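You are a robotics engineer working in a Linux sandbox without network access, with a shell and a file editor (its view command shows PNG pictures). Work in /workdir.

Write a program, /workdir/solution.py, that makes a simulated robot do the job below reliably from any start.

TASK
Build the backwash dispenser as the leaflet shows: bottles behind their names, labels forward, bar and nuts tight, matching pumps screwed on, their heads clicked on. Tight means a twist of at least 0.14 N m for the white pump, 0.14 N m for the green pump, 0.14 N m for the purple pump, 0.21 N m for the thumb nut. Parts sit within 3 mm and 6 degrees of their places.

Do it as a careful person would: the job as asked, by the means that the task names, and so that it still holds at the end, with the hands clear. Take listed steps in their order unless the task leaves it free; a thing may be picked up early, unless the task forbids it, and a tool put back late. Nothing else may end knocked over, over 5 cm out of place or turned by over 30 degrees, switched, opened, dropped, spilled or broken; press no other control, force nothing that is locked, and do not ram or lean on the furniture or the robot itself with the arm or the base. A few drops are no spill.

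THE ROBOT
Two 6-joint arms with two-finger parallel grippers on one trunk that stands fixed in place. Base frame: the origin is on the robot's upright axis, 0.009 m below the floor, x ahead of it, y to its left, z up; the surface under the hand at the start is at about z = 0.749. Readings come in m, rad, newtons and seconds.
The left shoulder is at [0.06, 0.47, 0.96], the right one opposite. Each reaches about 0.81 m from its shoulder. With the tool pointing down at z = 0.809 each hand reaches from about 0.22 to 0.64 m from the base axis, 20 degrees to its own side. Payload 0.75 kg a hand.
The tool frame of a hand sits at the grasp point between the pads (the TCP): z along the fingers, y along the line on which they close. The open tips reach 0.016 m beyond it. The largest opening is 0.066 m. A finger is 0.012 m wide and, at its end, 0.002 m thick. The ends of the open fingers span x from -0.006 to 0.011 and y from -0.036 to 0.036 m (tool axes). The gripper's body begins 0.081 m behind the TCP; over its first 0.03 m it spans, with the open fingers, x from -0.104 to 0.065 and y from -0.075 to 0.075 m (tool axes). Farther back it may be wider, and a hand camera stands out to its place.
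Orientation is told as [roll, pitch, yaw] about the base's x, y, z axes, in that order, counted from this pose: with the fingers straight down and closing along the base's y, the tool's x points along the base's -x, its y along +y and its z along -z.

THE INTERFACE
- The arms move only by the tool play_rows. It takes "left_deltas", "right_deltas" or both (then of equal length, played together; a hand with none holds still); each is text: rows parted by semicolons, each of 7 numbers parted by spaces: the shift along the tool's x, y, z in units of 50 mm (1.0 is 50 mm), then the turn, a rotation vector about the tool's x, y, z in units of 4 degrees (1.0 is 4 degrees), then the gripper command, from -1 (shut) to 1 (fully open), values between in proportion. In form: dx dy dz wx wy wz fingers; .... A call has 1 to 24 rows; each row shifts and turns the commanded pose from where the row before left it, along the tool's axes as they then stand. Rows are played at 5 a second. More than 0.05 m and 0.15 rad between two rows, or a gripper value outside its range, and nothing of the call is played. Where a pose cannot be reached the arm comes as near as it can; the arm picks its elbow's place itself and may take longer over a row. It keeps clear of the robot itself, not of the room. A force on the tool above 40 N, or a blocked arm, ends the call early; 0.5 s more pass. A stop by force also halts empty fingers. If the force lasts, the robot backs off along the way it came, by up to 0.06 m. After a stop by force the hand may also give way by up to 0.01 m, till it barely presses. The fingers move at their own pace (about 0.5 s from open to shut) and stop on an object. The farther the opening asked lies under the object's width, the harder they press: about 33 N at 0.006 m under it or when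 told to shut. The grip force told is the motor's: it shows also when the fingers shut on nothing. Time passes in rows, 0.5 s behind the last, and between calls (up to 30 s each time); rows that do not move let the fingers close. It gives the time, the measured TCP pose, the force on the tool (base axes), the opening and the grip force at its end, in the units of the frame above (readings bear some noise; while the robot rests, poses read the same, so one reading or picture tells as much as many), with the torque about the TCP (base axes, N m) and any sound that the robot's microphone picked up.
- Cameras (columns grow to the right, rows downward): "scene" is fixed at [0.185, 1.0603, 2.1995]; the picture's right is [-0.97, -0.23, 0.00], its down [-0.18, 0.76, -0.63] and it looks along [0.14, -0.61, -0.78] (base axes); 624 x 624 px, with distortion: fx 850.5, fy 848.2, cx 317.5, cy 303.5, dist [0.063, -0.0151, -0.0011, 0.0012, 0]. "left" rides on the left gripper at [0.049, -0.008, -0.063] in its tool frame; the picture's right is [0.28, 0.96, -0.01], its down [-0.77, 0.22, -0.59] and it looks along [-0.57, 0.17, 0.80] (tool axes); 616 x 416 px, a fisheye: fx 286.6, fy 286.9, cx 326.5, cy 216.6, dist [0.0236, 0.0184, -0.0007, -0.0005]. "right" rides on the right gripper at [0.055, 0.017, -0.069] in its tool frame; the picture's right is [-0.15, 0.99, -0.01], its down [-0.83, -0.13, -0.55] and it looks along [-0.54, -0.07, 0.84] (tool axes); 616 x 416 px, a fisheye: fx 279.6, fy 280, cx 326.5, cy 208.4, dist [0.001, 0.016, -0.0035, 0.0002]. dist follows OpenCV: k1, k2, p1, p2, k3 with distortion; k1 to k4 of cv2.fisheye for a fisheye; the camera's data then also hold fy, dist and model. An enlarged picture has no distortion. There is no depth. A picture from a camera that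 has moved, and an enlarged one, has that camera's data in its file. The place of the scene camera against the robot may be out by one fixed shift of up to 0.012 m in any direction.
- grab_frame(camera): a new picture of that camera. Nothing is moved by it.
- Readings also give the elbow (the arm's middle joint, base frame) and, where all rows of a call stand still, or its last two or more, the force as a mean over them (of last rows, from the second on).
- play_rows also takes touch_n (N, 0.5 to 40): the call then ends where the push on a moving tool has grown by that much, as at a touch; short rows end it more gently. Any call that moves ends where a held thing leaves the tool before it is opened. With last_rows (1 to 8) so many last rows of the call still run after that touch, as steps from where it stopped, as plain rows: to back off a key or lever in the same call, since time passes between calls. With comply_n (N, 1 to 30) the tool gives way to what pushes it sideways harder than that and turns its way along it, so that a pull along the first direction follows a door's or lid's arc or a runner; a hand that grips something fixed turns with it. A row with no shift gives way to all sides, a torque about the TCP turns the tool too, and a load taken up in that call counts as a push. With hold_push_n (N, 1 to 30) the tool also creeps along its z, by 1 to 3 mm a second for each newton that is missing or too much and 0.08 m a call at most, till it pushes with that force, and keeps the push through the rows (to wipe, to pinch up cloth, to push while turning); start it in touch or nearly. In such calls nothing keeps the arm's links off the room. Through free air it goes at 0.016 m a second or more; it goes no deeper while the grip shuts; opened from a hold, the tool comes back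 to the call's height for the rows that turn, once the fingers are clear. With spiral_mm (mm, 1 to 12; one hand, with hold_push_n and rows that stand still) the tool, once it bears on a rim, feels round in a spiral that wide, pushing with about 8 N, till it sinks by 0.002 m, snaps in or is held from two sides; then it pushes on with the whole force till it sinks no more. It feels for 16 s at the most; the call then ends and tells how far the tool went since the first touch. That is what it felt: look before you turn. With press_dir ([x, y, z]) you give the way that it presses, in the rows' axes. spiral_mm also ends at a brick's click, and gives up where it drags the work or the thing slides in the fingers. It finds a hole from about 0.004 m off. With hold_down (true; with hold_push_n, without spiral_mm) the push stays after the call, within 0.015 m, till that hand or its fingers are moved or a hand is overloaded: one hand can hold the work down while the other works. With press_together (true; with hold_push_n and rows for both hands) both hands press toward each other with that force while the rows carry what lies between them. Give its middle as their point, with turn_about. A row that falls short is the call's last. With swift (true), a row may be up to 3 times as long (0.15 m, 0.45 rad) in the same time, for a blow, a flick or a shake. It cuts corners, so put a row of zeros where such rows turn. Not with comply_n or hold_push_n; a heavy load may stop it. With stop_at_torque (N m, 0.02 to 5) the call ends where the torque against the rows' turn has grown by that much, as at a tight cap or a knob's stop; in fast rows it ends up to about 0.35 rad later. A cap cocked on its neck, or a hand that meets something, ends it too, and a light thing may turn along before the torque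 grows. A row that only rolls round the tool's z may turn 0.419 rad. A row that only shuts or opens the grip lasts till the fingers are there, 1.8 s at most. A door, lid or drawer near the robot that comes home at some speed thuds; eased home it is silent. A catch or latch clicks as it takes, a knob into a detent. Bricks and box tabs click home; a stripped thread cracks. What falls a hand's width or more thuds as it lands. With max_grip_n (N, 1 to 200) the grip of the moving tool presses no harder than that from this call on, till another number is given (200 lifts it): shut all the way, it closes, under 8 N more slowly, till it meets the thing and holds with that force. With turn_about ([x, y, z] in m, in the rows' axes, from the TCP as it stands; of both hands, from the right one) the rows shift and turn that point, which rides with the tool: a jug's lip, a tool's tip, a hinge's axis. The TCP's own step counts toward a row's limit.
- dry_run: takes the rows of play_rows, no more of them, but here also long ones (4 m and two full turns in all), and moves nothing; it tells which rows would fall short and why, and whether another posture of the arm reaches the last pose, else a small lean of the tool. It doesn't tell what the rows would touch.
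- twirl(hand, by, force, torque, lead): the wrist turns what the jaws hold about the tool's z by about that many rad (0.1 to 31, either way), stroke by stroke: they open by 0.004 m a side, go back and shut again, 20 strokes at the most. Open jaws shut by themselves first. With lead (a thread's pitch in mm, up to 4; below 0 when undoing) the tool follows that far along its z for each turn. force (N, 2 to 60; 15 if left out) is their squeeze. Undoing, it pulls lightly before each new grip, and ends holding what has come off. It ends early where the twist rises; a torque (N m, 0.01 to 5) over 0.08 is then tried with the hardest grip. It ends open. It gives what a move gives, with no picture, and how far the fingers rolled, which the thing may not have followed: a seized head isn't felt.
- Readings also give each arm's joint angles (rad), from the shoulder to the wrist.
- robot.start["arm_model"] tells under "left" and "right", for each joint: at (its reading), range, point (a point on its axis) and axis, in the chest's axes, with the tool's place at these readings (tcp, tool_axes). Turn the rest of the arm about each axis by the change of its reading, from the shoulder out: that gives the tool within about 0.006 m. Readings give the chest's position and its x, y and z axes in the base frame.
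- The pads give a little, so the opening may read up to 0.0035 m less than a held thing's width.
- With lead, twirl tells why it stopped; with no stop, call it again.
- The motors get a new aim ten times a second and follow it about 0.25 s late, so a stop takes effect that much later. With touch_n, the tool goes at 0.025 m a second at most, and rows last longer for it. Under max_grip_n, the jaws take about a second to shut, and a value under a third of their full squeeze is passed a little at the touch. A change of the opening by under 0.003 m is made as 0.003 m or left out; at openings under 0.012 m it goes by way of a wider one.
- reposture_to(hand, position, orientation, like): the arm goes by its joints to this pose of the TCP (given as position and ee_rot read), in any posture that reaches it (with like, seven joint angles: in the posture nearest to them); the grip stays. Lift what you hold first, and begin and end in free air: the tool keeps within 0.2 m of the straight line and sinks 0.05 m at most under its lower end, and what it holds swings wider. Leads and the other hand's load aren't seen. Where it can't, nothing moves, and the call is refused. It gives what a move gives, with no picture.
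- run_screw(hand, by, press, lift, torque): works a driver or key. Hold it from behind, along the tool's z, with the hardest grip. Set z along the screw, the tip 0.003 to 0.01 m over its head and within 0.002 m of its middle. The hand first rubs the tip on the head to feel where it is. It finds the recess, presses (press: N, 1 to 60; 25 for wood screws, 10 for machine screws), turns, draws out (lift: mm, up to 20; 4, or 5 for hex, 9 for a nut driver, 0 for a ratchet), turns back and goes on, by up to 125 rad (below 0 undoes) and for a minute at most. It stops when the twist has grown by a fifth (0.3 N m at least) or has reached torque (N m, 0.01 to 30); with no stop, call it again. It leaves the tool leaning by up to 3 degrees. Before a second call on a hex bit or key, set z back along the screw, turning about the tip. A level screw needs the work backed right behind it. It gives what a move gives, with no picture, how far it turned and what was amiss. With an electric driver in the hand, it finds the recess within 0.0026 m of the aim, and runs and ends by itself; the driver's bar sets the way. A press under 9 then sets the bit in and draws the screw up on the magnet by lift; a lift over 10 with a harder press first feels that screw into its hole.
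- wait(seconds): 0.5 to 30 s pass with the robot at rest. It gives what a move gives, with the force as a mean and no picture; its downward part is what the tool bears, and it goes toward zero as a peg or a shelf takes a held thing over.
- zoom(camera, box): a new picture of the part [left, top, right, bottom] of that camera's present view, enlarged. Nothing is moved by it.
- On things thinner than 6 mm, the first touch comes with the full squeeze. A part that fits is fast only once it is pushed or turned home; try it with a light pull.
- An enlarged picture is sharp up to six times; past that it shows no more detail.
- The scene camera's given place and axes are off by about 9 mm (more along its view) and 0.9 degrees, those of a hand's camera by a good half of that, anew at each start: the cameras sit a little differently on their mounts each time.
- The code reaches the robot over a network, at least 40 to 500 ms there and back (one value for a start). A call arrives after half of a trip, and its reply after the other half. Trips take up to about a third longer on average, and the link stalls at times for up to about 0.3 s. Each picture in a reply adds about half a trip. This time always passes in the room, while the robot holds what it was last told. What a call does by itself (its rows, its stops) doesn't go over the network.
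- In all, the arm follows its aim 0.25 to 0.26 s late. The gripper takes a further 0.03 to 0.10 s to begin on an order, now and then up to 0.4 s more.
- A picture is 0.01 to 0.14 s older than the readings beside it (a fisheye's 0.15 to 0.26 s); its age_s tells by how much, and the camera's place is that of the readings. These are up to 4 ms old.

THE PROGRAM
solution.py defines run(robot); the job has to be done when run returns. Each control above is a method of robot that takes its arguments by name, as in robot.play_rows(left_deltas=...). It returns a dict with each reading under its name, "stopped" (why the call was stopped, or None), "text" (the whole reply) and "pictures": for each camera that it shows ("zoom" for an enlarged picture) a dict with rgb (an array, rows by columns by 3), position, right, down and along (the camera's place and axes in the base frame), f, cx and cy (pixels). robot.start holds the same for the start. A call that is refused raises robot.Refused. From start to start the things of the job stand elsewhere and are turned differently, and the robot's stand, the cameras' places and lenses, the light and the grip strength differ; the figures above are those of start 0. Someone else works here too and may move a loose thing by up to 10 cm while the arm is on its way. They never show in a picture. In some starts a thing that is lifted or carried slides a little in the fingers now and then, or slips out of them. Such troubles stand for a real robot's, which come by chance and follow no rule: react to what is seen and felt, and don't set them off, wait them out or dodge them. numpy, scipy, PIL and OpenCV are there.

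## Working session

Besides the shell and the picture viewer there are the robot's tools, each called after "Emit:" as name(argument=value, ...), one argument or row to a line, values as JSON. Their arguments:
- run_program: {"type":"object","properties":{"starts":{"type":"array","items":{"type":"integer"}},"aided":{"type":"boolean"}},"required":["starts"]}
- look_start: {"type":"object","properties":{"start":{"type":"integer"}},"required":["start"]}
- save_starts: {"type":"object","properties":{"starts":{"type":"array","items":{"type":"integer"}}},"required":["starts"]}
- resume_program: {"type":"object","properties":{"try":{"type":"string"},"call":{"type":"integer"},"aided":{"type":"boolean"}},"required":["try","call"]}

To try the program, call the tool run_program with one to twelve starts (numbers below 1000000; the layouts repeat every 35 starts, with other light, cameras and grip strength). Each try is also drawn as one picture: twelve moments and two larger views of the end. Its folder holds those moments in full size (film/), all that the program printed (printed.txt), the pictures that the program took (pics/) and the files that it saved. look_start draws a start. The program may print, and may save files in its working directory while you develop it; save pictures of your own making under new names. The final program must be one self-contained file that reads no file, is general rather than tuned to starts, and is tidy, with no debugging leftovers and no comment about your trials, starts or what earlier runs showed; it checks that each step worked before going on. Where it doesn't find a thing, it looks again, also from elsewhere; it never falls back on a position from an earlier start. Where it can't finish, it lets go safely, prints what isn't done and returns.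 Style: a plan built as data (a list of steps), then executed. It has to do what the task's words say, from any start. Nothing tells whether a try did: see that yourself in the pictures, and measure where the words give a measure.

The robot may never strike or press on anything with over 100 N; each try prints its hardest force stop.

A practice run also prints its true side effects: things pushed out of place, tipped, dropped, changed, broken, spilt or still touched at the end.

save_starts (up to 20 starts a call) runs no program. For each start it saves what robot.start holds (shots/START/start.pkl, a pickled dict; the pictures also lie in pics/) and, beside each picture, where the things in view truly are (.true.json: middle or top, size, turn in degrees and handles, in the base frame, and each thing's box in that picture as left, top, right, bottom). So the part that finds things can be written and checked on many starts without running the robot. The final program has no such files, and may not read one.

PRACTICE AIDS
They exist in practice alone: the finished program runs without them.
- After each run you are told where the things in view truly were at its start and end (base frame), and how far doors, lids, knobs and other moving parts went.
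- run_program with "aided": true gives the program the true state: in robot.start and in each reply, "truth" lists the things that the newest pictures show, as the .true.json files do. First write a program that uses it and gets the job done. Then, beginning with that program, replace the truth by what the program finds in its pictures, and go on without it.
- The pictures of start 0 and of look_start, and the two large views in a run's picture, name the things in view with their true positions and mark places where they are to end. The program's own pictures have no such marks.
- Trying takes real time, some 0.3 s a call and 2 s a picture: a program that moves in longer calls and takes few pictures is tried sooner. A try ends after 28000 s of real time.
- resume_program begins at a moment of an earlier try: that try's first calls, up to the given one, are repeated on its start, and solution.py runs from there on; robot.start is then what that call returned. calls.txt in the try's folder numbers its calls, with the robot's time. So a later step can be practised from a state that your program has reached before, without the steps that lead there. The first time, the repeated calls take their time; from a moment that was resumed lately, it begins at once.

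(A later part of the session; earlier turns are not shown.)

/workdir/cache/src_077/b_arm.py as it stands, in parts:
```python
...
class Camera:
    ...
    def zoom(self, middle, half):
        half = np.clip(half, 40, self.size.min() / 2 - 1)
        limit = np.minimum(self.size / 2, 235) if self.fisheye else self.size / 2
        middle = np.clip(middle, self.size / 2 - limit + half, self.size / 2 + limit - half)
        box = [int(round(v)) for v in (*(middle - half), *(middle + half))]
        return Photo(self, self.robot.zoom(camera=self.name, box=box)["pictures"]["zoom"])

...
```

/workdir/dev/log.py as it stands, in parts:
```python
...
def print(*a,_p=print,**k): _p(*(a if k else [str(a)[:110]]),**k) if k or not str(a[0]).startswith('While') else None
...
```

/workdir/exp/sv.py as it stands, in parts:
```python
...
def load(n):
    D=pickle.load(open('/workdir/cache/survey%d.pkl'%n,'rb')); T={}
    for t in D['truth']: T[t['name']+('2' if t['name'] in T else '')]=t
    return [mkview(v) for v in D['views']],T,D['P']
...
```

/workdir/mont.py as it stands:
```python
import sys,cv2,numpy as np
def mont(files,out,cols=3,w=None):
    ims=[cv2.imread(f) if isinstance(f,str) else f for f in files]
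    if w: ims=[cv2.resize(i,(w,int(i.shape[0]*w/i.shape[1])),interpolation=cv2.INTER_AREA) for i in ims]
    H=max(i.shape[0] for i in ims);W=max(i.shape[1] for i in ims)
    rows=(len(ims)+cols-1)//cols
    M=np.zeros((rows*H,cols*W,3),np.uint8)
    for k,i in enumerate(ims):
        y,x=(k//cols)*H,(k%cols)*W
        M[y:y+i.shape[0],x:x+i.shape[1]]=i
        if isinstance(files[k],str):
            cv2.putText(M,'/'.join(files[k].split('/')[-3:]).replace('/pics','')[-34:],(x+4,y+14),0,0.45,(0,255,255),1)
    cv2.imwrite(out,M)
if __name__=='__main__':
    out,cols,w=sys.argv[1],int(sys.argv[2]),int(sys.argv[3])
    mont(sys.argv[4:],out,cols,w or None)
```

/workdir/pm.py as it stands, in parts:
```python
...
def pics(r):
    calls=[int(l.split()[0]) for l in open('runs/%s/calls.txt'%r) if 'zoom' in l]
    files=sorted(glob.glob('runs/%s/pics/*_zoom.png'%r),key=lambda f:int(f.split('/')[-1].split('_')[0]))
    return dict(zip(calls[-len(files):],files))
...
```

Emit:
run_program(
  starts=[214,215,216,217,218,219,220,221,222,223,224,225],
)

```text
start 214: the program ran to its end; ended at 2464 s after 1450 calls; force stops 0; side effects: none; picture: runs/077_start214/film.png
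truly, at the start (base frame, m): dispenser base middle [0.481, 0.128, 0.79], turned -74.0 degrees; white shampoo bottle middle [0.491, 0.441, 0.788], turned 144.0 degrees; green conditioner bottle middle [0.406, 0.513, 0.788], turned -59.0 degrees; purple toner bottle middle [0.39, 0.389, 0.788], turned -121.0 degrees; locking bar middle [0.287, 0.307, 0.746], turned 87.0 degrees; white pump middle [0.559, -0.177, 0.804], turned -80.0 degrees; white pump head middle [0.484, -0.228, 0.741], turned -96.0 degrees; green pump middle [0.574, -0.296, 0.804], turned -81.0 degrees; green pump head middle [0.434, -0.149, 0.741], turned -59.0 degrees; purple pump middle [0.567, -0.236, 0.804], turned -95.0 degrees; purple pump head middle [0.361, -0.301, 0.741], turned 60.0 degrees; thumb nut middle [0.369, -0.033, 0.738], turned -50.0 degrees; thumb nut middle [0.315, -0.131, 0.738], turned -71.0 degrees; pump stand middle [0.567, -0.236, 0.78], turned -83.0 degrees; bar rest middle [0.289, 0.307, 0.737], turned -98.0 degrees; leaflet middle [0.739, 0.153, 0.863], turned -97.0 degrees
truly, at the end (base frame, m): dispenser base middle [0.299, -0.047, 0.79], turned -107.0 degrees; white shampoo bottle middle [0.321, 0.022, 0.8], turned -107.0 degrees; green conditioner bottle middle [0.299, -0.046, 0.8], turned -107.0 degrees; purple toner bottle middle [0.277, -0.115, 0.8], turned -107.0 degrees; locking bar middle [0.298, -0.048, 0.834], turned -107.0 degrees; white pump middle [0.321, 0.022, 0.821], turned -175.0 degrees; white pump head middle [0.311, 0.025, 0.88], turned -106.0 degrees; green pump middle [0.299, -0.046, 0.821], turned -175.0 degrees; green pump head middle [0.289, -0.043, 0.88], turned -107.0 degrees; purple pump middle [0.277, -0.115, 0.821], turned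 165.0 degrees; purple pump head middle [0.267, -0.112, 0.88], turned -108.0 degrees; thumb nut middle [0.338, 0.081, 0.843], turned -66.0 degrees; thumb nut middle [0.26, -0.174, 0.843], turned 1.0 degrees

start 215: the program ran to its end; ended at 2101 s after 1486 calls; force stops 0; side effects: none; picture: runs/077_start215/film.png
truly, at the start (base frame, m): dispenser base middle [0.479, -0.022, 0.807], turned 0.0 degrees; white shampoo bottle middle [0.566, 0.236, 0.805], turned 144.0 degrees; green conditioner bottle middle [0.506, 0.072, 0.805], turned -123.0 degrees; purple toner bottle middle [0.532, 0.345, 0.805], turned -106.0 degrees; locking bar middle [0.435, 0.317, 0.762], turned 87.0 degrees; white pump middle [0.617, -0.332, 0.822], turned 60.0 degrees; white pump head middle [0.395, -0.419, 0.757], turned -60.0 degrees; green pump middle [0.607, -0.393, 0.822], turned -116.0 degrees; green pump head middle [0.404, -0.32, 0.757], turned 48.0 degrees; purple pump middle [0.598, -0.454, 0.822], turned 120.0 degrees; purple pump head middle [0.495, -0.215, 0.757], turned -127.0 degrees; thumb nut middle [0.357, -0.125, 0.753], turned -9.0 degrees; thumb nut middle [0.383, -0.219, 0.753], turned 153.0 degrees; bar rest middle [0.44, 0.32, 0.753], turned -93.0 degrees; pump stand middle [0.607, -0.393, 0.796], turned -99.0 degrees
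truly, at the end (base frame, m): dispenser base middle [0.358, -0.064, 0.807], turned 93.0 degrees; white shampoo bottle middle [0.362, -0.138, 0.817], turned 93.0 degrees; green conditioner bottle middle [0.358, -0.063, 0.817], turned 93.0 degrees; purple toner bottle middle [0.353, 0.01, 0.817], turned 93.0 degrees; locking bar middle [0.357, -0.063, 0.852], turned 93.0 degrees; white pump middle [0.362, -0.138, 0.839], turned 142.0 degrees; white pump head middle [0.372, -0.138, 0.9], turned 93.0 degrees; green pump middle [0.358, -0.063, 0.839], turned -17.0 degrees; green pump head middle [0.368, -0.063, 0.9], turned 92.0 degrees; purple pump middle [0.353, 0.01, 0.839], turned -128.0 degrees; purple pump head middle [0.364, 0.011, 0.899], turned 93.0 degrees; thumb nut middle [0.366, -0.201, 0.862], turned 14.0 degrees; thumb nut middle [0.349, 0.074, 0.862], turned -43.0 degrees

start 216: the program ran to its end; ended at 2024 s after 1297 calls; force stops 0; side effects: none; picture: runs/077_start216/film.png
truly, at the start (base frame, m): dispenser base middle [0.421, 0.0, 0.791], turned -38.0 degrees; white shampoo bottle middle [0.56, 0.285, 0.789], turned -22.0 degrees; green conditioner bottle middle [0.565, 0.392, 0.789], turned -101.0 degrees; purple toner bottle middle [0.487, 0.183, 0.789], turned -178.0 degrees; locking bar middle [0.325, 0.376, 0.746], turned -96.0 degrees; white pump middle [0.542, -0.26, 0.805], turned 93.0 degrees; white pump head middle [0.246, -0.364, 0.742], turned -112.0 degrees; green pump middle [0.513, -0.378, 0.805], turned 100.0 degrees; green pump head middle [0.372, -0.231, 0.742], turned 127.0 degrees; purple pump middle [0.527, -0.319, 0.805], turned -147.0 degrees; purple pump head middle [0.292, -0.328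, 0.742], turned -73.0 degrees; thumb nut middle [0.266, -0.18, 0.738], turned 133.0 degrees; thumb nut middle [0.259, -0.267, 0.738], turned -106.0 degrees; pump stand middle [0.527, -0.319, 0.78], turned -104.0 degrees; leaflet middle [0.733, 0.035, 0.868], turned -85.0 degrees; bar rest middle [0.321, 0.372, 0.737], turned -90.0 degrees
truly, at the end (base frame, m): dispenser base middle [0.388, -0.033, 0.791], turned -58.0 degrees; white shampoo bottle middle [0.349, 0.028, 0.801], turned -58.0 degrees; green conditioner bottle middle [0.388, -0.033, 0.801], turned -58.0 degrees; purple toner bottle middle [0.428, -0.095, 0.801], turned -58.0 degrees; locking bar middle [0.39, -0.034, 0.835], turned 122.0 degrees; white pump middle [0.349, 0.028, 0.822], turned 152.0 degrees; white pump head middle [0.34, 0.023, 0.882], turned -58.0 degrees; green pump middle [0.388, -0.033, 0.822], turned 151.0 degrees; green pump head middle [0.379, -0.038, 0.882], turned -58.0 degrees; purple pump middle [0.428, -0.095, 0.822], turned -89.0 degrees; purple pump head middle [0.419, -0.1, 0.882], turned -58.0 degrees; thumb nut middle [0.316, 0.081, 0.845], turned -144.0 degrees; thumb nut middle [0.461, -0.147, 0.845], turned -44.0 degrees

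start 217: the program ran to its end; ended at 1963 s after 1404 calls; force stops 0; side effects: none; picture: runs/077_start217/film.png
truly, at the start (base frame, m): dispenser base middle [0.42, 0.029, 0.798], turned -90.0 degrees; white shampoo bottle middle [0.528, 0.204, 0.796], turned 97.0 degrees; green conditioner bottle middle [0.386, 0.329, 0.796], turned -81.0 degrees; purple toner bottle middle [0.461, 0.355, 0.796], turned -110.0 degrees; locking bar middle [0.253, 0.357, 0.752], turned -58.0 degrees; white pump middle [0.452, -0.387, 0.813], turned -32.0 degrees; white pump head middle [0.259, -0.364, 0.747], turned -110.0 degrees; green pump middle [0.463, -0.324, 0.813], turned 37.0 degrees; green pump head middle [0.358, -0.178, 0.747], turned 103.0 degrees; purple pump middle [0.473, -0.262, 0.813], turned -100.0 degrees; purple pump head middle [0.245, -0.303, 0.747], turned -72.0 degrees; thumb nut middle [0.283, -0.135, 0.743], turned -134.0 degrees; thumb nut middle [0.327, -0.268, 0.743], turned 124.0 degrees; bar rest middle [0.255, 0.356, 0.742], turned -71.0 degrees; pump stand middle [0.463, -0.324, 0.787], turned -100.0 degrees; leaflet middle [0.693, -0.095, 0.872], turned -97.0 degrees
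truly, at the end (base frame, m): dispenser base middle [0.347, -0.008, 0.798], turned -57.0 degrees; white shampoo bottle middle [0.305, 0.055, 0.809], turned -57.0 degrees; green conditioner bottle middle [0.347, -0.007, 0.809], turned -57.0 degrees; purple toner bottle middle [0.389, -0.071, 0.809], turned -57.0 degrees; locking bar middle [0.348, -0.008, 0.844], turned -57.0 degrees; white pump middle [0.305, 0.055, 0.83], turned -111.0 degrees; white pump head middle [0.296, 0.05, 0.893], turned -57.0 degrees; green pump middle [0.347, -0.007, 0.83], turned -33.0 degrees; green pump head middle [0.338, -0.013, 0.893], turned -57.0 degrees; purple pump middle [0.389, -0.071, 0.83], turned 165.0 degrees; purple pump head middle [0.38, -0.077, 0.893], turned -57.0 degrees; thumb nut middle [0.424, -0.126, 0.855], turned -160.0 degrees; thumb nut middle [0.27, 0.11, 0.855], turned 51.0 degrees

start 218: the program ran to its end; ended at 2708 s after 1756 calls; force stops 0; side effects: none; picture: runs/077_start218/film.png
truly, at the start (base frame, m): dispenser base middle [0.574, -0.103, 0.814], turned 80.0 degrees; white shampoo bottle middle [0.639, 0.249, 0.812], turned -42.0 degrees; green conditioner bottle middle [0.486, 0.232, 0.812], turned 148.0 degrees; purple toner bottle middle [0.54, 0.136, 0.812], turned -111.0 degrees; locking bar middle [0.4, 0.135, 0.763], turned 99.0 degrees; white pump middle [0.62, -0.465, 0.83], turned 10.0 degrees; white pump head middle [0.422, -0.391, 0.76], turned -121.0 degrees; green pump middle [0.634, -0.333, 0.83], turned 143.0 degrees; green pump head middle [0.539, -0.346, 0.76], turned 113.0 degrees; purple pump middle [0.627, -0.399, 0.83], turned -150.0 degrees; purple pump head middle [0.426, -0.464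, 0.76], turned 105.0 degrees; thumb nut middle [0.457, -0.312, 0.756], turned -101.0 degrees; thumb nut middle [0.374, -0.224, 0.756], turned -86.0 degrees; bar rest middle [0.404, 0.132, 0.754], turned -67.0 degrees; pump stand middle [0.627, -0.399, 0.802], turned -96.0 degrees
truly, at the end (base frame, m): dispenser base middle [0.38, -0.109, 0.814], turned 96.0 degrees; white shampoo bottle middle [0.389, -0.188, 0.825], turned 96.0 degrees; green conditioner bottle middle [0.38, -0.108, 0.825], turned 96.0 degrees; purple toner bottle middle [0.372, -0.028, 0.825], turned 96.0 degrees; locking bar middle [0.379, -0.109, 0.863], turned -84.0 degrees; white pump middle [0.389, -0.188, 0.848], turned 60.0 degrees; white pump head middle [0.401, -0.187, 0.914], turned 96.0 degrees; green pump middle [0.38, -0.108, 0.848], turned -175.0 degrees; green pump head middle [0.392, -0.107, 0.914], turned 96.0 degrees; purple pump middle [0.372, -0.028, 0.848], turned -93.0 degrees; purple pump head middle [0.383, -0.026, 0.913], turned 98.0 degrees; thumb nut middle [0.364, 0.039, 0.873], turned -15.0 degrees; thumb nut middle [0.396, -0.256, 0.873], turned -30.0 degrees

start 219: the program ran to its end; ended at 2773 s after 1567 calls; force stops 0; side effects: bw nut1 on the floor; picture: runs/077_start219/film.png
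truly, at the start (base frame, m): dispenser base middle [0.486, -0.01, 0.793], turned 22.0 degrees; white shampoo bottle middle [0.56, 0.362, 0.791], turned -104.0 degrees; green conditioner bottle middle [0.702, 0.449, 0.791], turned -96.0 degrees; purple toner bottle middle [0.535, 0.26, 0.791], turned -38.0 degrees; locking bar middle [0.44, 0.372, 0.748], turned 82.0 degrees; white pump middle [0.594, -0.327, 0.808], turned -90.0 degrees; white pump head middle [0.455, -0.288, 0.743], turned 93.0 degrees; green pump middle [0.603, -0.266, 0.808], turned 133.0 degrees; green pump head middle [0.409, -0.146, 0.743], turned 70.0 degrees; purple pump middle [0.612, -0.204, 0.808], turned -114.0 degrees; purple pump head middle [0.473, -0.158, 0.743], turned -90.0 degrees; thumb nut middle [0.43, -0.333, 0.739], turned -60.0 degrees; thumb nut middle [0.377, -0.208, 0.739], turned 62.0 degrees; pump stand middle [0.603, -0.266, 0.782], turned -98.0 degrees
truly, at the end (base frame, m): dispenser base middle [0.36, -0.038, 0.793], turned 95.0 degrees; white shampoo bottle middle [0.367, -0.113, 0.803], turned 95.0 degrees; green conditioner bottle middle [0.36, -0.039, 0.803], turned 96.0 degrees; purple toner bottle middle [0.354, 0.036, 0.803], turned 95.0 degrees; locking bar middle [0.361, -0.038, 0.838], turned 95.0 degrees; white pump middle [0.594, -0.327, 0.808], turned -90.0 degrees; white pump head middle [0.455, -0.288, 0.743], turned 93.0 degrees; green pump middle [0.603, -0.266, 0.808], turned 133.0 degrees; green pump head middle [0.481, -0.377, 0.743], turned 89.0 degrees; purple pump middle [0.612, -0.204, 0.808], turned -114.0 degrees; purple pump head middle [0.396, -0.388, 0.743], turned 7.0 degrees; thumb nut middle [0.373, -0.176, 0.848], turned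 142.0 degrees; thumb nut middle [0.048, 0.315, -0.001], turned -140.0 degrees
While trying to stand the green bottle behind its name: the green bottle won't go in.
While trying to screw thumb nut 2 tight: the nut doesn't sit right.
While trying to screw thumb nut 2 tight: the nut is not where it was.
While trying to screw thumb nut 2 tight: the fingers can't get at the nut.
While trying to screw thumb nut 2 tight: the nut is not where it was.
While trying to screw thumb nut 2 tight: the fingers can't get at the nut.
While trying to screw thumb nut 2 tight: the fingers can't get at the nut.
While trying to screw thumb nut 2 tight: the fingers can't get at the nut.
While trying to screw thumb nut 2 tight: the fingers can't get at the nut.
Stopped: too many tries went wrong. Not done: screw thumb nut 2 tight; screw the white pump tight; screw the green pump tight; screw the purple pump tight; click the white head on; click the green head on; click the purple head on; point the white spout forward; point the green spout forward; point the purple spout forward

start 220: the program ran to its end; ended at 2235 s after 1467 calls; force stops 0; side effects: none; picture: runs/077_start220/film.png
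truly, at the start (base frame, m): dispenser base middle [0.47, -0.015, 0.793], turned -81.0 degrees; white shampoo bottle middle [0.333, 0.335, 0.792], turned -100.0 degrees; green conditioner bottle middle [0.472, 0.227, 0.792], turned -74.0 degrees; purple toner bottle middle [0.564, 0.414, 0.792], turned -113.0 degrees; locking bar middle [0.288, 0.147, 0.749], turned 95.0 degrees; white pump middle [0.522, -0.352, 0.808], turned 58.0 degrees; white pump head middle [0.257, -0.255, 0.744], turned -53.0 degrees; green pump middle [0.561, -0.4, 0.808], turned -20.0 degrees; green pump head middle [0.234, -0.314, 0.744], turned -103.0 degrees; purple pump middle [0.484, -0.305, 0.808], turned 14.0 degrees; purple pump head middle [0.371, -0.447, 0.744], turned -58.0 degrees; thumb nut middle [0.304, -0.088, 0.741], turned -107.0 degrees; thumb nut middle [0.352, -0.239, 0.741], turned -113.0 degrees; bar rest middle [0.29, 0.149, 0.74], turned -102.0 degrees; pump stand middle [0.522, -0.352, 0.783], turned -51.0 degrees
truly, at the end (base frame, m): dispenser base middle [0.367, -0.03, 0.793], turned -105.0 degrees; white shampoo bottle middle [0.387, 0.04, 0.804], turned -105.0 degrees; green conditioner bottle middle [0.367, -0.03, 0.804], turned -105.0 degrees; purple toner bottle middle [0.349, -0.1, 0.804], turned -105.0 degrees; locking bar middle [0.367, -0.03, 0.838], turned 75.0 degrees; white pump middle [0.387, 0.04, 0.825], turned 45.0 degrees; white pump head middle [0.377, 0.043, 0.885], turned -105.0 degrees; green pump middle [0.367, -0.03, 0.825], turned -100.0 degrees; green pump head middle [0.357, -0.027, 0.884], turned -105.0 degrees; purple pump middle [0.349, -0.1, 0.825], turned -66.0 degrees; purple pump head middle [0.338, -0.097, 0.884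], turned -105.0 degrees; thumb nut middle [0.332, -0.16, 0.848], turned 42.0 degrees; thumb nut middle [0.403, 0.101, 0.848], turned -88.0 degrees
While trying to screw the purple pump tight: the purple pump doesn't sit right.

start 221: the program ran to its end; ended at 1960 s after 1384 calls; force stops 0; side effects: none; picture: runs/077_start221/film.png
truly, at the start (base frame, m): dispenser base middle [0.563, -0.096, 0.794], turned 91.0 degrees; white shampoo bottle middle [0.546, 0.25, 0.793], turned -75.0 degrees; green conditioner bottle middle [0.6, 0.176, 0.793], turned -103.0 degrees; purple toner bottle middle [0.645, 0.351, 0.793], turned -50.0 degrees; locking bar middle [0.396, 0.291, 0.752], turned 74.0 degrees; white pump middle [0.582, -0.4, 0.808], turned -168.0 degrees; white pump head middle [0.465, -0.359, 0.747], turned 67.0 degrees; green pump middle [0.556, -0.349, 0.808], turned -163.0 degrees; green pump head middle [0.404, -0.217, 0.747], turned -153.0 degrees; purple pump middle [0.607, -0.452, 0.808], turned -56.0 degrees; purple pump head middle [0.374, -0.368, 0.747], turned -97.0 degrees; thumb nut middle [0.34, -0.222, 0.744], turned -81.0 degrees; thumb nut middle [0.44, -0.291, 0.744], turned 130.0 degrees; bar rest middle [0.391, 0.29, 0.743], turned -80.0 degrees; pump stand middle [0.582, -0.4, 0.784], turned -64.0 degrees
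truly, at the end (base frame, m): dispenser base middle [0.327, -0.044, 0.794], turned 92.0 degrees; white shampoo bottle middle [0.33, -0.113, 0.804], turned 92.0 degrees; green conditioner bottle middle [0.326, -0.044, 0.804], turned 92.0 degrees; purple toner bottle middle [0.324, 0.025, 0.804], turned 92.0 degrees; locking bar middle [0.326, -0.044, 0.836], turned 92.0 degrees; white pump middle [0.33, -0.113, 0.823], turned -62.0 degrees; white pump head middle [0.34, -0.113, 0.88], turned 91.0 degrees; green pump middle [0.326, -0.044, 0.823], turned -69.0 degrees; green pump head middle [0.336, -0.043, 0.88], turned 92.0 degrees; purple pump middle [0.324, 0.025, 0.824], turned 69.0 degrees; purple pump head middle [0.334, 0.025, 0.88], turned 91.0 degrees; thumb nut middle [0.322, 0.084, 0.845], turned -138.0 degrees; thumb nut middle [0.332, -0.172, 0.845], turned 101.0 degrees

start 222: the program ran to its end; ended at 2015 s after 1365 calls; force stops 0; side effects: none; picture: runs/077_start222/film.png
truly, at the start (base frame, m): dispenser base middle [0.499, 0.04, 0.805], turned 65.0 degrees; white shampoo bottle middle [0.514, 0.355, 0.803], turned -82.0 degrees; green conditioner bottle middle [0.65, 0.353, 0.803], turned 165.0 degrees; purple toner bottle middle [0.55, 0.268, 0.803], turned -142.0 degrees; locking bar middle [0.429, 0.357, 0.762], turned -108.0 degrees; white pump middle [0.51, -0.286, 0.819], turned -40.0 degrees; white pump head middle [0.419, -0.161, 0.758], turned -58.0 degrees; green pump middle [0.516, -0.343, 0.819], turned 53.0 degrees; green pump head middle [0.47, -0.415, 0.758], turned -93.0 degrees; purple pump middle [0.503, -0.228, 0.819], turned 16.0 degrees; purple pump head middle [0.309, -0.256,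 0.758], turned -107.0 degrees; thumb nut middle [0.358, -0.053, 0.754], turned -97.0 degrees; thumb nut middle [0.328, -0.174, 0.754], turned -51.0 degrees; pump stand middle [0.51, -0.286, 0.795], turned -83.0 degrees; bar rest middle [0.423, 0.355, 0.754], turned -102.0 degrees
truly, at the end (base frame, m): dispenser base middle [0.321, -0.032, 0.805], turned 75.0 degrees; white shampoo bottle middle [0.303, -0.1, 0.814], turned 75.0 degrees; green conditioner bottle middle [0.322, -0.032, 0.814], turned 75.0 degrees; purple toner bottle middle [0.339, 0.036, 0.814], turned 75.0 degrees; locking bar middle [0.32, -0.033, 0.847], turned -105.0 degrees; white pump middle [0.303, -0.1, 0.834], turned -54.0 degrees; white pump head middle [0.313, -0.102, 0.892], turned 74.0 degrees; green pump middle [0.322, -0.032, 0.834], turned 121.0 degrees; green pump head middle [0.331, -0.035, 0.892], turned 73.0 degrees; purple pump middle [0.339, 0.036, 0.834], turned 11.0 degrees; purple pump head middle [0.348, 0.033, 0.892], turned 75.0 degrees; thumb nut middle [0.287, -0.157, 0.857], turned -139.0 degrees; thumb nut middle [0.355, 0.093, 0.857], turned -4.0 degrees

start 223: the program ran to its end; ended at 2349 s after 1490 calls; force stops 0; side effects: none; picture: runs/077_start223/film.png
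truly, at the start (base frame, m): dispenser base middle [0.599, -0.063, 0.804], turned -54.0 degrees; white shampoo bottle middle [0.675, 0.171, 0.803], turned -118.0 degrees; green conditioner bottle middle [0.686, 0.255, 0.803], turned -133.0 degrees; purple toner bottle middle [0.615, 0.307, 0.803], turned -146.0 degrees; locking bar middle [0.528, 0.295, 0.762], turned -60.0 degrees; white pump middle [0.628, -0.33, 0.818], turned -129.0 degrees; white pump head middle [0.497, -0.312, 0.757], turned -128.0 degrees; green pump middle [0.615, -0.274, 0.818], turned 105.0 degrees; green pump head middle [0.444, -0.293, 0.757], turned 129.0 degrees; purple pump middle [0.641, -0.386, 0.818], turned -29.0 degrees; purple pump head middle [0.343, -0.403, 0.757], turned -8.0 degrees; thumb nut middle [0.339, -0.201, 0.754], turned -94.0 degrees; thumb nut middle [0.367, -0.32, 0.754], turned -101.0 degrees; pump stand middle [0.628, -0.33, 0.794], turned -77.0 degrees; bar rest middle [0.526, 0.297, 0.754], turned -93.0 degrees
truly, at the end (base frame, m): dispenser base middle [0.347, -0.025, 0.804], turned -95.0 degrees; white shampoo bottle middle [0.352, 0.045, 0.814], turned -94.0 degrees; green conditioner bottle middle [0.346, -0.026, 0.814], turned -95.0 degrees; purple toner bottle middle [0.342, -0.095, 0.814], turned -95.0 degrees; locking bar middle [0.347, -0.026, 0.846], turned -95.0 degrees; white pump middle [0.352, 0.045, 0.834], turned -90.0 degrees; white pump head middle [0.342, 0.045, 0.891], turned -93.0 degrees; green pump middle [0.346, -0.026, 0.834], turned 139.0 degrees; green pump head middle [0.336, -0.025, 0.891], turned -95.0 degrees; purple pump middle [0.342, -0.095, 0.834], turned 12.0 degrees; purple pump head middle [0.332, -0.094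, 0.891], turned -94.0 degrees; thumb nut middle [0.337, -0.154, 0.856], turned -142.0 degrees; thumb nut middle [0.357, 0.103, 0.856], turned 143.0 degrees
While trying to click the white head on: the white head is not where it was.

start 224: the program ran to its end; ended at 2054 s after 1471 calls; force stops 0; side effects: none; picture: runs/077_start224/film.png
truly, at the start (base frame, m): dispenser base middle [0.459, 0.113, 0.801], turned 178.0 degrees; white shampoo bottle middle [0.431, 0.386, 0.8], turned -101.0 degrees; green conditioner bottle middle [0.451, 0.468, 0.8], turned -46.0 degrees; purple toner bottle middle [0.545, 0.229, 0.8], turned -84.0 degrees; locking bar middle [0.305, 0.401, 0.757], turned 99.0 degrees; white pump middle [0.563, -0.214, 0.816], turned 2.0 degrees; white pump head middle [0.454, -0.037, 0.753], turned -95.0 degrees; green pump middle [0.53, -0.165, 0.816], turned 96.0 degrees; green pump head middle [0.358, -0.184, 0.753], turned -64.0 degrees; purple pump middle [0.496, -0.116, 0.816], turned -173.0 degrees; purple pump head middle [0.411, -0.284, 0.753], turned -19.0 degrees; thumb nut middle [0.321, -0.16, 0.75], turned -59.0 degrees; thumb nut middle [0.411, -0.141, 0.75], turned 115.0 degrees; pump stand middle [0.53, -0.165, 0.791], turned -56.0 degrees; bar rest middle [0.308, 0.402, 0.748], turned -97.0 degrees
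truly, at the end (base frame, m): dispenser base middle [0.302, -0.037, 0.801], turned -89.0 degrees; white shampoo bottle middle [0.301, 0.035, 0.811], turned -89.0 degrees; green conditioner bottle middle [0.302, -0.036, 0.811], turned -89.0 degrees; purple toner bottle middle [0.303, -0.109, 0.811], turned -89.0 degrees; locking bar middle [0.301, -0.038, 0.845], turned -89.0 degrees; white pump middle [0.301, 0.035, 0.832], turned 89.0 degrees; white pump head middle [0.291, 0.035, 0.891], turned -89.0 degrees; green pump middle [0.302, -0.036, 0.832], turned 177.0 degrees; green pump head middle [0.292, -0.037, 0.891], turned -89.0 degrees; purple pump middle [0.303, -0.109, 0.832], turned -94.0 degrees; purple pump head middle [0.293, -0.109, 0.891], turned -89.0 degrees; thumb nut middle [0.304, -0.17, 0.855], turned 87.0 degrees; thumb nut middle [0.3, 0.096, 0.855], turned -34.0 degrees

start 225: the program ran to its end; ended at 2187 s after 1529 calls; force stops 0; side effects: none; picture: runs/077_start225/film.png
truly, at the start (base frame, m): dispenser base middle [0.504, 0.116, 0.802], turned -177.0 degrees; white shampoo bottle middle [0.656, 0.399, 0.8], turned -103.0 degrees; green conditioner bottle middle [0.5, 0.3, 0.8], turned -11.0 degrees; purple toner bottle middle [0.544, 0.416, 0.8], turned -69.0 degrees; locking bar middle [0.419, 0.417, 0.753], turned -106.0 degrees; white pump middle [0.678, -0.082, 0.817], turned -4.0 degrees; white pump head middle [0.637, -0.302, 0.749], turned -154.0 degrees; green pump middle [0.662, -0.21, 0.817], turned -123.0 degrees; green pump head middle [0.407, -0.095, 0.749], turned -95.0 degrees; purple pump middle [0.67, -0.146, 0.817], turned 3.0 degrees; purple pump head middle [0.517, -0.034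, 0.749], turned 33.0 degrees; thumb nut middle [0.503, -0.29, 0.746], turned -139.0 degrees; thumb nut middle [0.383, -0.225, 0.746], turned -81.0 degrees; bar rest middle [0.421, 0.413, 0.744], turned -106.0 degrees; pump stand middle [0.67, -0.146, 0.791], turned -97.0 degrees
truly, at the end (base frame, m): dispenser base middle [0.379, -0.03, 0.802], turned -79.0 degrees; white shampoo bottle middle [0.365, 0.047, 0.813], turned -79.0 degrees; green conditioner bottle middle [0.379, -0.029, 0.813], turned -80.0 degrees; purple toner bottle middle [0.394, -0.106, 0.813], turned -79.0 degrees; locking bar middle [0.38, -0.03, 0.849], turned 101.0 degrees; white pump middle [0.365, 0.047, 0.835], turned 0.0 degrees; white pump head middle [0.354, 0.045, 0.899], turned -81.0 degrees; green pump middle [0.379, -0.029, 0.835], turned -110.0 degrees; green pump head middle [0.368, -0.031, 0.899], turned -79.0 degrees; purple pump middle [0.394, -0.106, 0.835], turned 115.0 degrees; purple pump head middle [0.383, -0.108, 0.899], turned -79.0 degrees; thumb nut middle [0.405, -0.171, 0.86], turned 114.0 degrees; thumb nut middle [0.352, 0.112, 0.86], turned 129.0 degrees
```

```bash
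cd /workdir; cp solution.py cache/solution_077.py; cat pm.py; python3 - <<'E'
import json,glob
F=sorted(glob.glob('/workdir/runs/077_start219/pics/*_zoom.json'),key=lambda f:int(f.split('/')[-1].split('_')[0]))
print(len(F))
for f in F:
    n=int(f.split('/')[-1].split('_')[0])
    if 950<n<1230: J=json.load(open(f)); print(n,[int(x*1e3) for x in J['position']],int(J['f']),end=' | ')
E
```

```text
# pm.py run_start cols width call call ...   (a-b for ranges): pictures by call number
import sys,glob,cv2,re
from mont import mont
def pics(r):
    calls=[int(l.split()[0]) for l in open('runs/%s/calls.txt'%r) if 'zoom' in l]
    files=sorted(glob.glob('runs/%s/pics/*_zoom.png'%r),key=lambda f:int(f.split('/')[-1].split('_')[0]))
    return dict(zip(calls[-len(files):],files))
if __name__=='__main__':
    P=pics(sys.argv[1]); w=int(sys.argv[3]); ims=[]
    for a in sys.argv[4:]:
        lo,hi=(list(map(int,a.split('-')))*2)[:2] if '-' in a else (int(a),int(a))
        for c in P:
            if lo<=c<=hi:
                im=cv2.imread(P[c]); im=cv2.resize((255*(im/255.)**.75).astype('uint8'),(w,w),interpolation=cv2.INTER_AREA); cv2.putText(im,str(c),(4,16),0,.6,(0,255,255),2); ims.append(im)
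    mont(ims,'/tmp/a.png',int(sys.argv[2]))
379
954 [383, -330, 846] 1132 | 956 [323, -184, 977] 1858 | 957 [323, -184, 977] 1226 | 961 [336, -143, 961] 2076 | 962 [336, -143, 961] 1227 | 981 [335, -142, 963] 1665 | 986 [425, -174, 965] 1523 | 1056 [361, -221, 968] 353 | 1057 [328, 682, 1592] 1745 | 1058 [361, -221, 968] 941 | 1060 [327, -158, 966] 932 | 1066 [469, -151, 816] 1014 | 1083 [468, -152, 818] 1169 | 1087 [323, 28, 958] 1530 | 1088 [323, 28, 958] 1222 | 1092 [288, 47, 935] 1835 | 1093 [288, 47, 935] 1235 | 1112 [288, 44, 939] 1365 | 1118 [296, 128, 989] 969 | 1120 [277, 470, 1108] 356 | 1122 [483, 446, 1095] 356 | 1125 [432, 186, 1095] 356 | 1127 [285, 137, 1110] 356 | 1132 [282, -477, 1099] 353 | 1134 [484, -453, 1096] 353 | 1136 [439, -196, 1091] 353 | 1138 [292, -146, 1100] 353 | 1141 [328, 682, 1592] 2348 | 1142 [328, 682, 1592] 1931 | 1143 [328, 682, 1592] 1387 | 1144 [328, 682, 1592] 2532 | 1145 [328, 682, 1592] 2106 | 1146 [328, 682, 1592] 1406 | 1150 [169, -47, 917] 889 | 1154 [333, 112, 957] 1063 | 1160 [271, -232, 913] 1035 | 1161 [328, 682, 1592] 4057 | 1168 [156, 297, 936] 1084 | 1170 [291, 485, 899] 905 | 1173 [296, 177, 860] 939 | 1174 [328, 682, 1592] 4090 | 1176 [362, 628, 922] 1211 | 1178 [454, 839, 901] 935 | 1181 [546, 537, 917] 943 | 1182 [328, 682, 1592] 3964 | 1184 [493, 637, 930] 1113 | 1186 [488, 839, 826] 881 | 1189 [590, 535, 918] 834 | 1190 [328, 682, 1592] 4145 | 1192 [456, 707, 936] 888 | 1194 [478, 835, 858] 903 | 1197 [565, 506, 901] 842 | 1198 [328, 682, 1592] 4128 | 1201 [593, 599, 927] 997 | 1203 [516, 832, 827] 1026 | 1207 [625, 491, 832] 986 | 1208 [328, 682, 1592] 3792 | 1210 [256, 431, 1113] 356 | 1212 [461, 417, 1094] 356 | 1214 [412, 156, 1097] 356 | 1216 [268, 95, 1104] 356 | 1220 [264, -432, 1100] 353 | 1222 [467, -421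, 1093] 353 | 1224 [417, -163, 1093] 353 | 1226 [280, -102, 1102] 353 | 1229 [328, 682, 1592] 2247 | 
```

View /workdir/runs/077_start219/film.png

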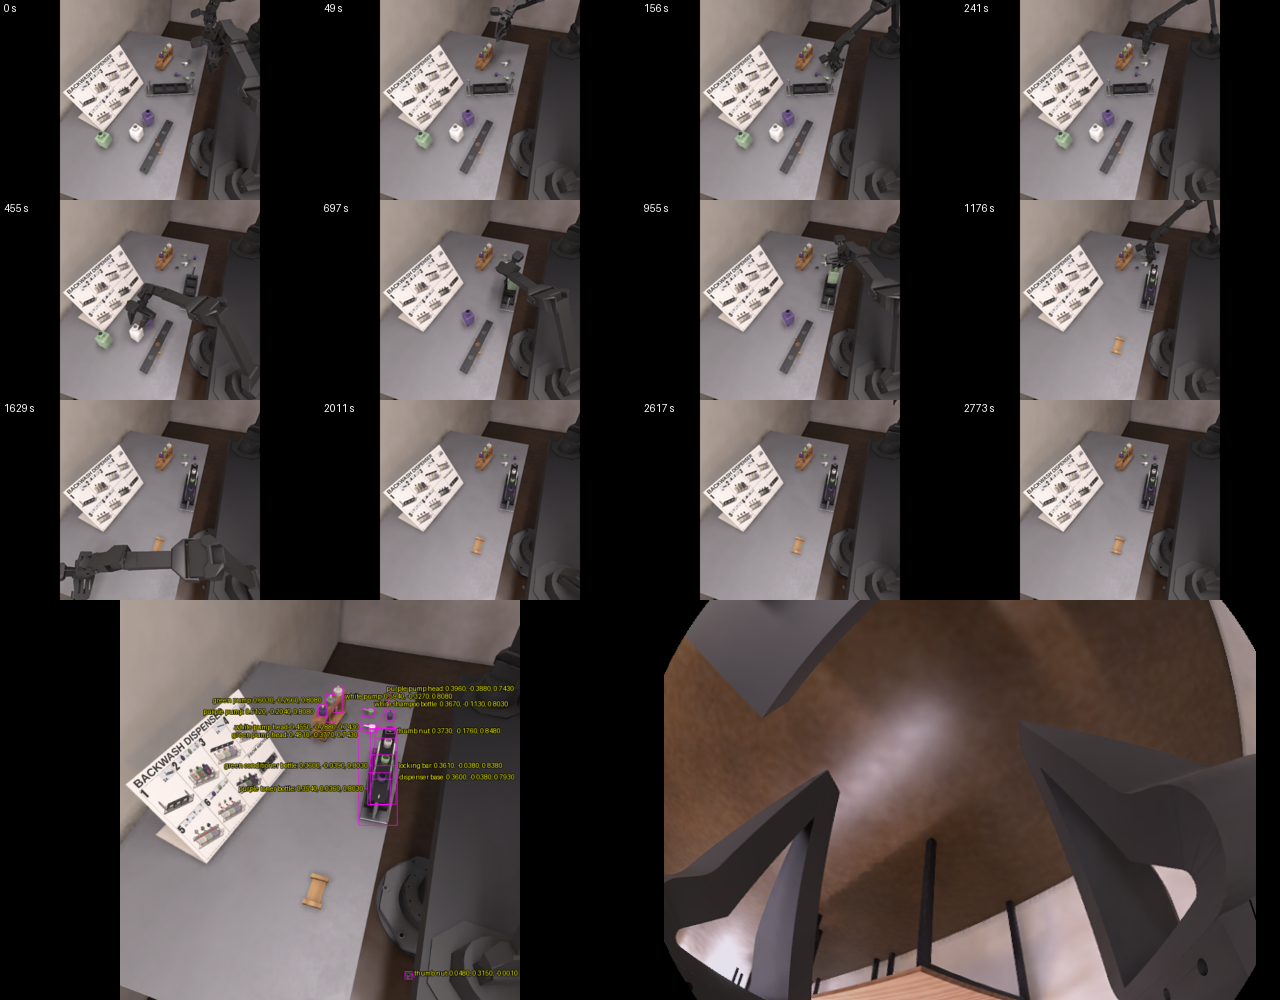

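```bash
cd /workdir && python3 - <<'E'
import cv2
from mont import mont
ims=[]
for n in (961,962,981,1083,1087,1088,1092,1093,1112,1118):
    im=cv2.imread('runs/077_start219/pics/%03d_zoom.png'%n); im=cv2.resize((255*(im/255.)**.7).astype('uint8'),(300,300),interpolation=cv2.INTER_AREA); cv2.putText(im,str(n),(4,16),0,.6,(0,255,255),2); ims.append(im)
mont(ims,'/tmp/a.png',5)
import pm
P={v:k for k,v in pm.pics('077_start219').items()}
print([P['runs/077_start219/pics/%03d_zoom.png'%n] for n in (962,981,1066,1093,1112)])
E
```

```text
[904, 923, 1006, 1032, 1051]
```

View /tmp/a.png

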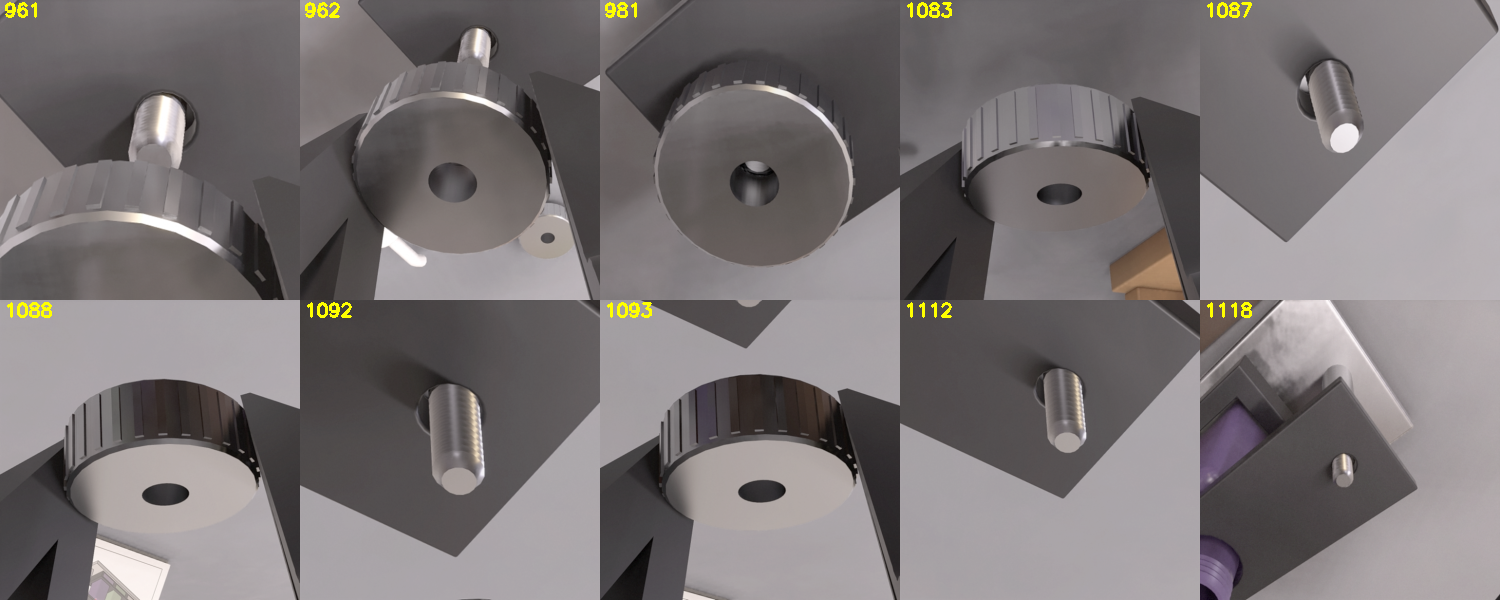

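```bash
cd /workdir && sed -n 1031,1052p runs/077_start219/calls.txt | tr '\n' ';'; cat > solution.py <<'E'
def run(robot):
    r=robot.start
    print(r['right_position'],r['right_ee_rot'],r['right_contact_force'],r['right_gripper_width'],r.get('stopped'))
    r=robot.zoom(camera='right',box=[200,90,440,330]); T=r['truth']; T=T['things'] if isinstance(T,dict) else T
    for t in T:
        if 'nut' in t['name'] or 'base' in t['name']: print(t['name'],t['centre'],t['yaw'],t['tilt'],t['foot_top_z'],t['size'])
    robot.zoom(camera='scene',box=[360,270,440,350])
E
```

```text
1031 1402.9 s zoom;1032 1403.2 s zoom;1033 1404.6 s play_rows;1034 1406.2 s play_rows;1035 1407.5 s play_rows;1036 1408.5 s play_rows;1037 1409.5 s play_rows;1038 1410.6 s play_rows;1039 1411.6 s play_rows;1040 1412.4 s play_rows;1041 1413.5 s play_rows;1042 1414.3 s play_rows;1043 1415.3 s play_rows;1044 1416.3 s play_rows;1045 1417.4 s play_rows;1046 1418.4 s play_rows;1047 1419.2 s play_rows;1048 1421.3 s play_rows;1049 1422.7 s play_rows;1050 1424.8 s play_rows;1051 1424.9 s zoom;1052 1426.4 s play_rows;
```

Emit:
resume_program(
  try="077_start219",
  call=1047,
  aided=true,
)

```text
start 219: the program ran to its end; ended at 1420 s after 2 calls; force stops 0; side effects: bw nut1 is still touched; picture: runs/078_start219/film.png
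truly, at the start (base frame, m): dispenser base middle [0.486, -0.01, 0.793], turned 22.0 degrees; white shampoo bottle middle [0.56, 0.362, 0.791], turned -104.0 degrees; green conditioner bottle middle [0.702, 0.449, 0.791], turned -96.0 degrees; purple toner bottle middle [0.535, 0.26, 0.791], turned -38.0 degrees; locking bar middle [0.44, 0.372, 0.748], turned 82.0 degrees; white pump middle [0.594, -0.327, 0.808], turned -90.0 degrees; white pump head middle [0.455, -0.288, 0.743], turned 93.0 degrees; green pump middle [0.603, -0.266, 0.808], turned 133.0 degrees; green pump head middle [0.409, -0.146, 0.743], turned 70.0 degrees; purple pump middle [0.612, -0.204, 0.808], turned -114.0 degrees; purple pump head middle [0.473, -0.158, 0.743], turned -90.0 degrees; thumb nut middle [0.43, -0.333, 0.739], turned -60.0 degrees; thumb nut middle [0.377, -0.208, 0.739], turned 62.0 degrees; pump stand middle [0.603, -0.266, 0.782], turned -98.0 degrees
truly, at the end (base frame, m): dispenser base middle [0.36, -0.038, 0.793], turned 95.0 degrees; white shampoo bottle middle [0.367, -0.113, 0.803], turned 95.0 degrees; green conditioner bottle middle [0.36, -0.039, 0.803], turned 96.0 degrees; purple toner bottle middle [0.354, 0.036, 0.803], turned 95.0 degrees; locking bar middle [0.361, -0.038, 0.838], turned 95.0 degrees; white pump middle [0.594, -0.327, 0.808], turned -90.0 degrees; white pump head middle [0.455, -0.288, 0.743], turned 93.0 degrees; green pump middle [0.603, -0.266, 0.808], turned 133.0 degrees; green pump head middle [0.481, -0.377, 0.743], turned 89.0 degrees; purple pump middle [0.612, -0.204, 0.808], turned -114.0 degrees; purple pump head middle [0.396, -0.388, 0.743], turned 7.0 degrees; thumb nut middle [0.373, -0.176, 0.848], turned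 142.0 degrees; thumb nut middle [0.346, 0.098, 0.86], turned 172.0 degrees; bar rest middle [0.438, 0.374, 0.739], turned -88.0 degrees
[0.3439, 0.0983, 0.873] [-0.063, -0.539, 1.047] [3.9, 8.3, 10.8] 0.0256 None
dispenser base [0.36, -0.038, 0.793] 95.0 0 [0.732, 0.853] [0.31, 0.084, 0.121]
thumb nut [0.373, -0.176, 0.848] 142.0 0 [0.841, 0.855] [0.027, 0.027, 0.014]
thumb nut [0.346, 0.098, 0.86] 172.0 3 [0.852, 0.868] [0.027, 0.027, 0.014]
```

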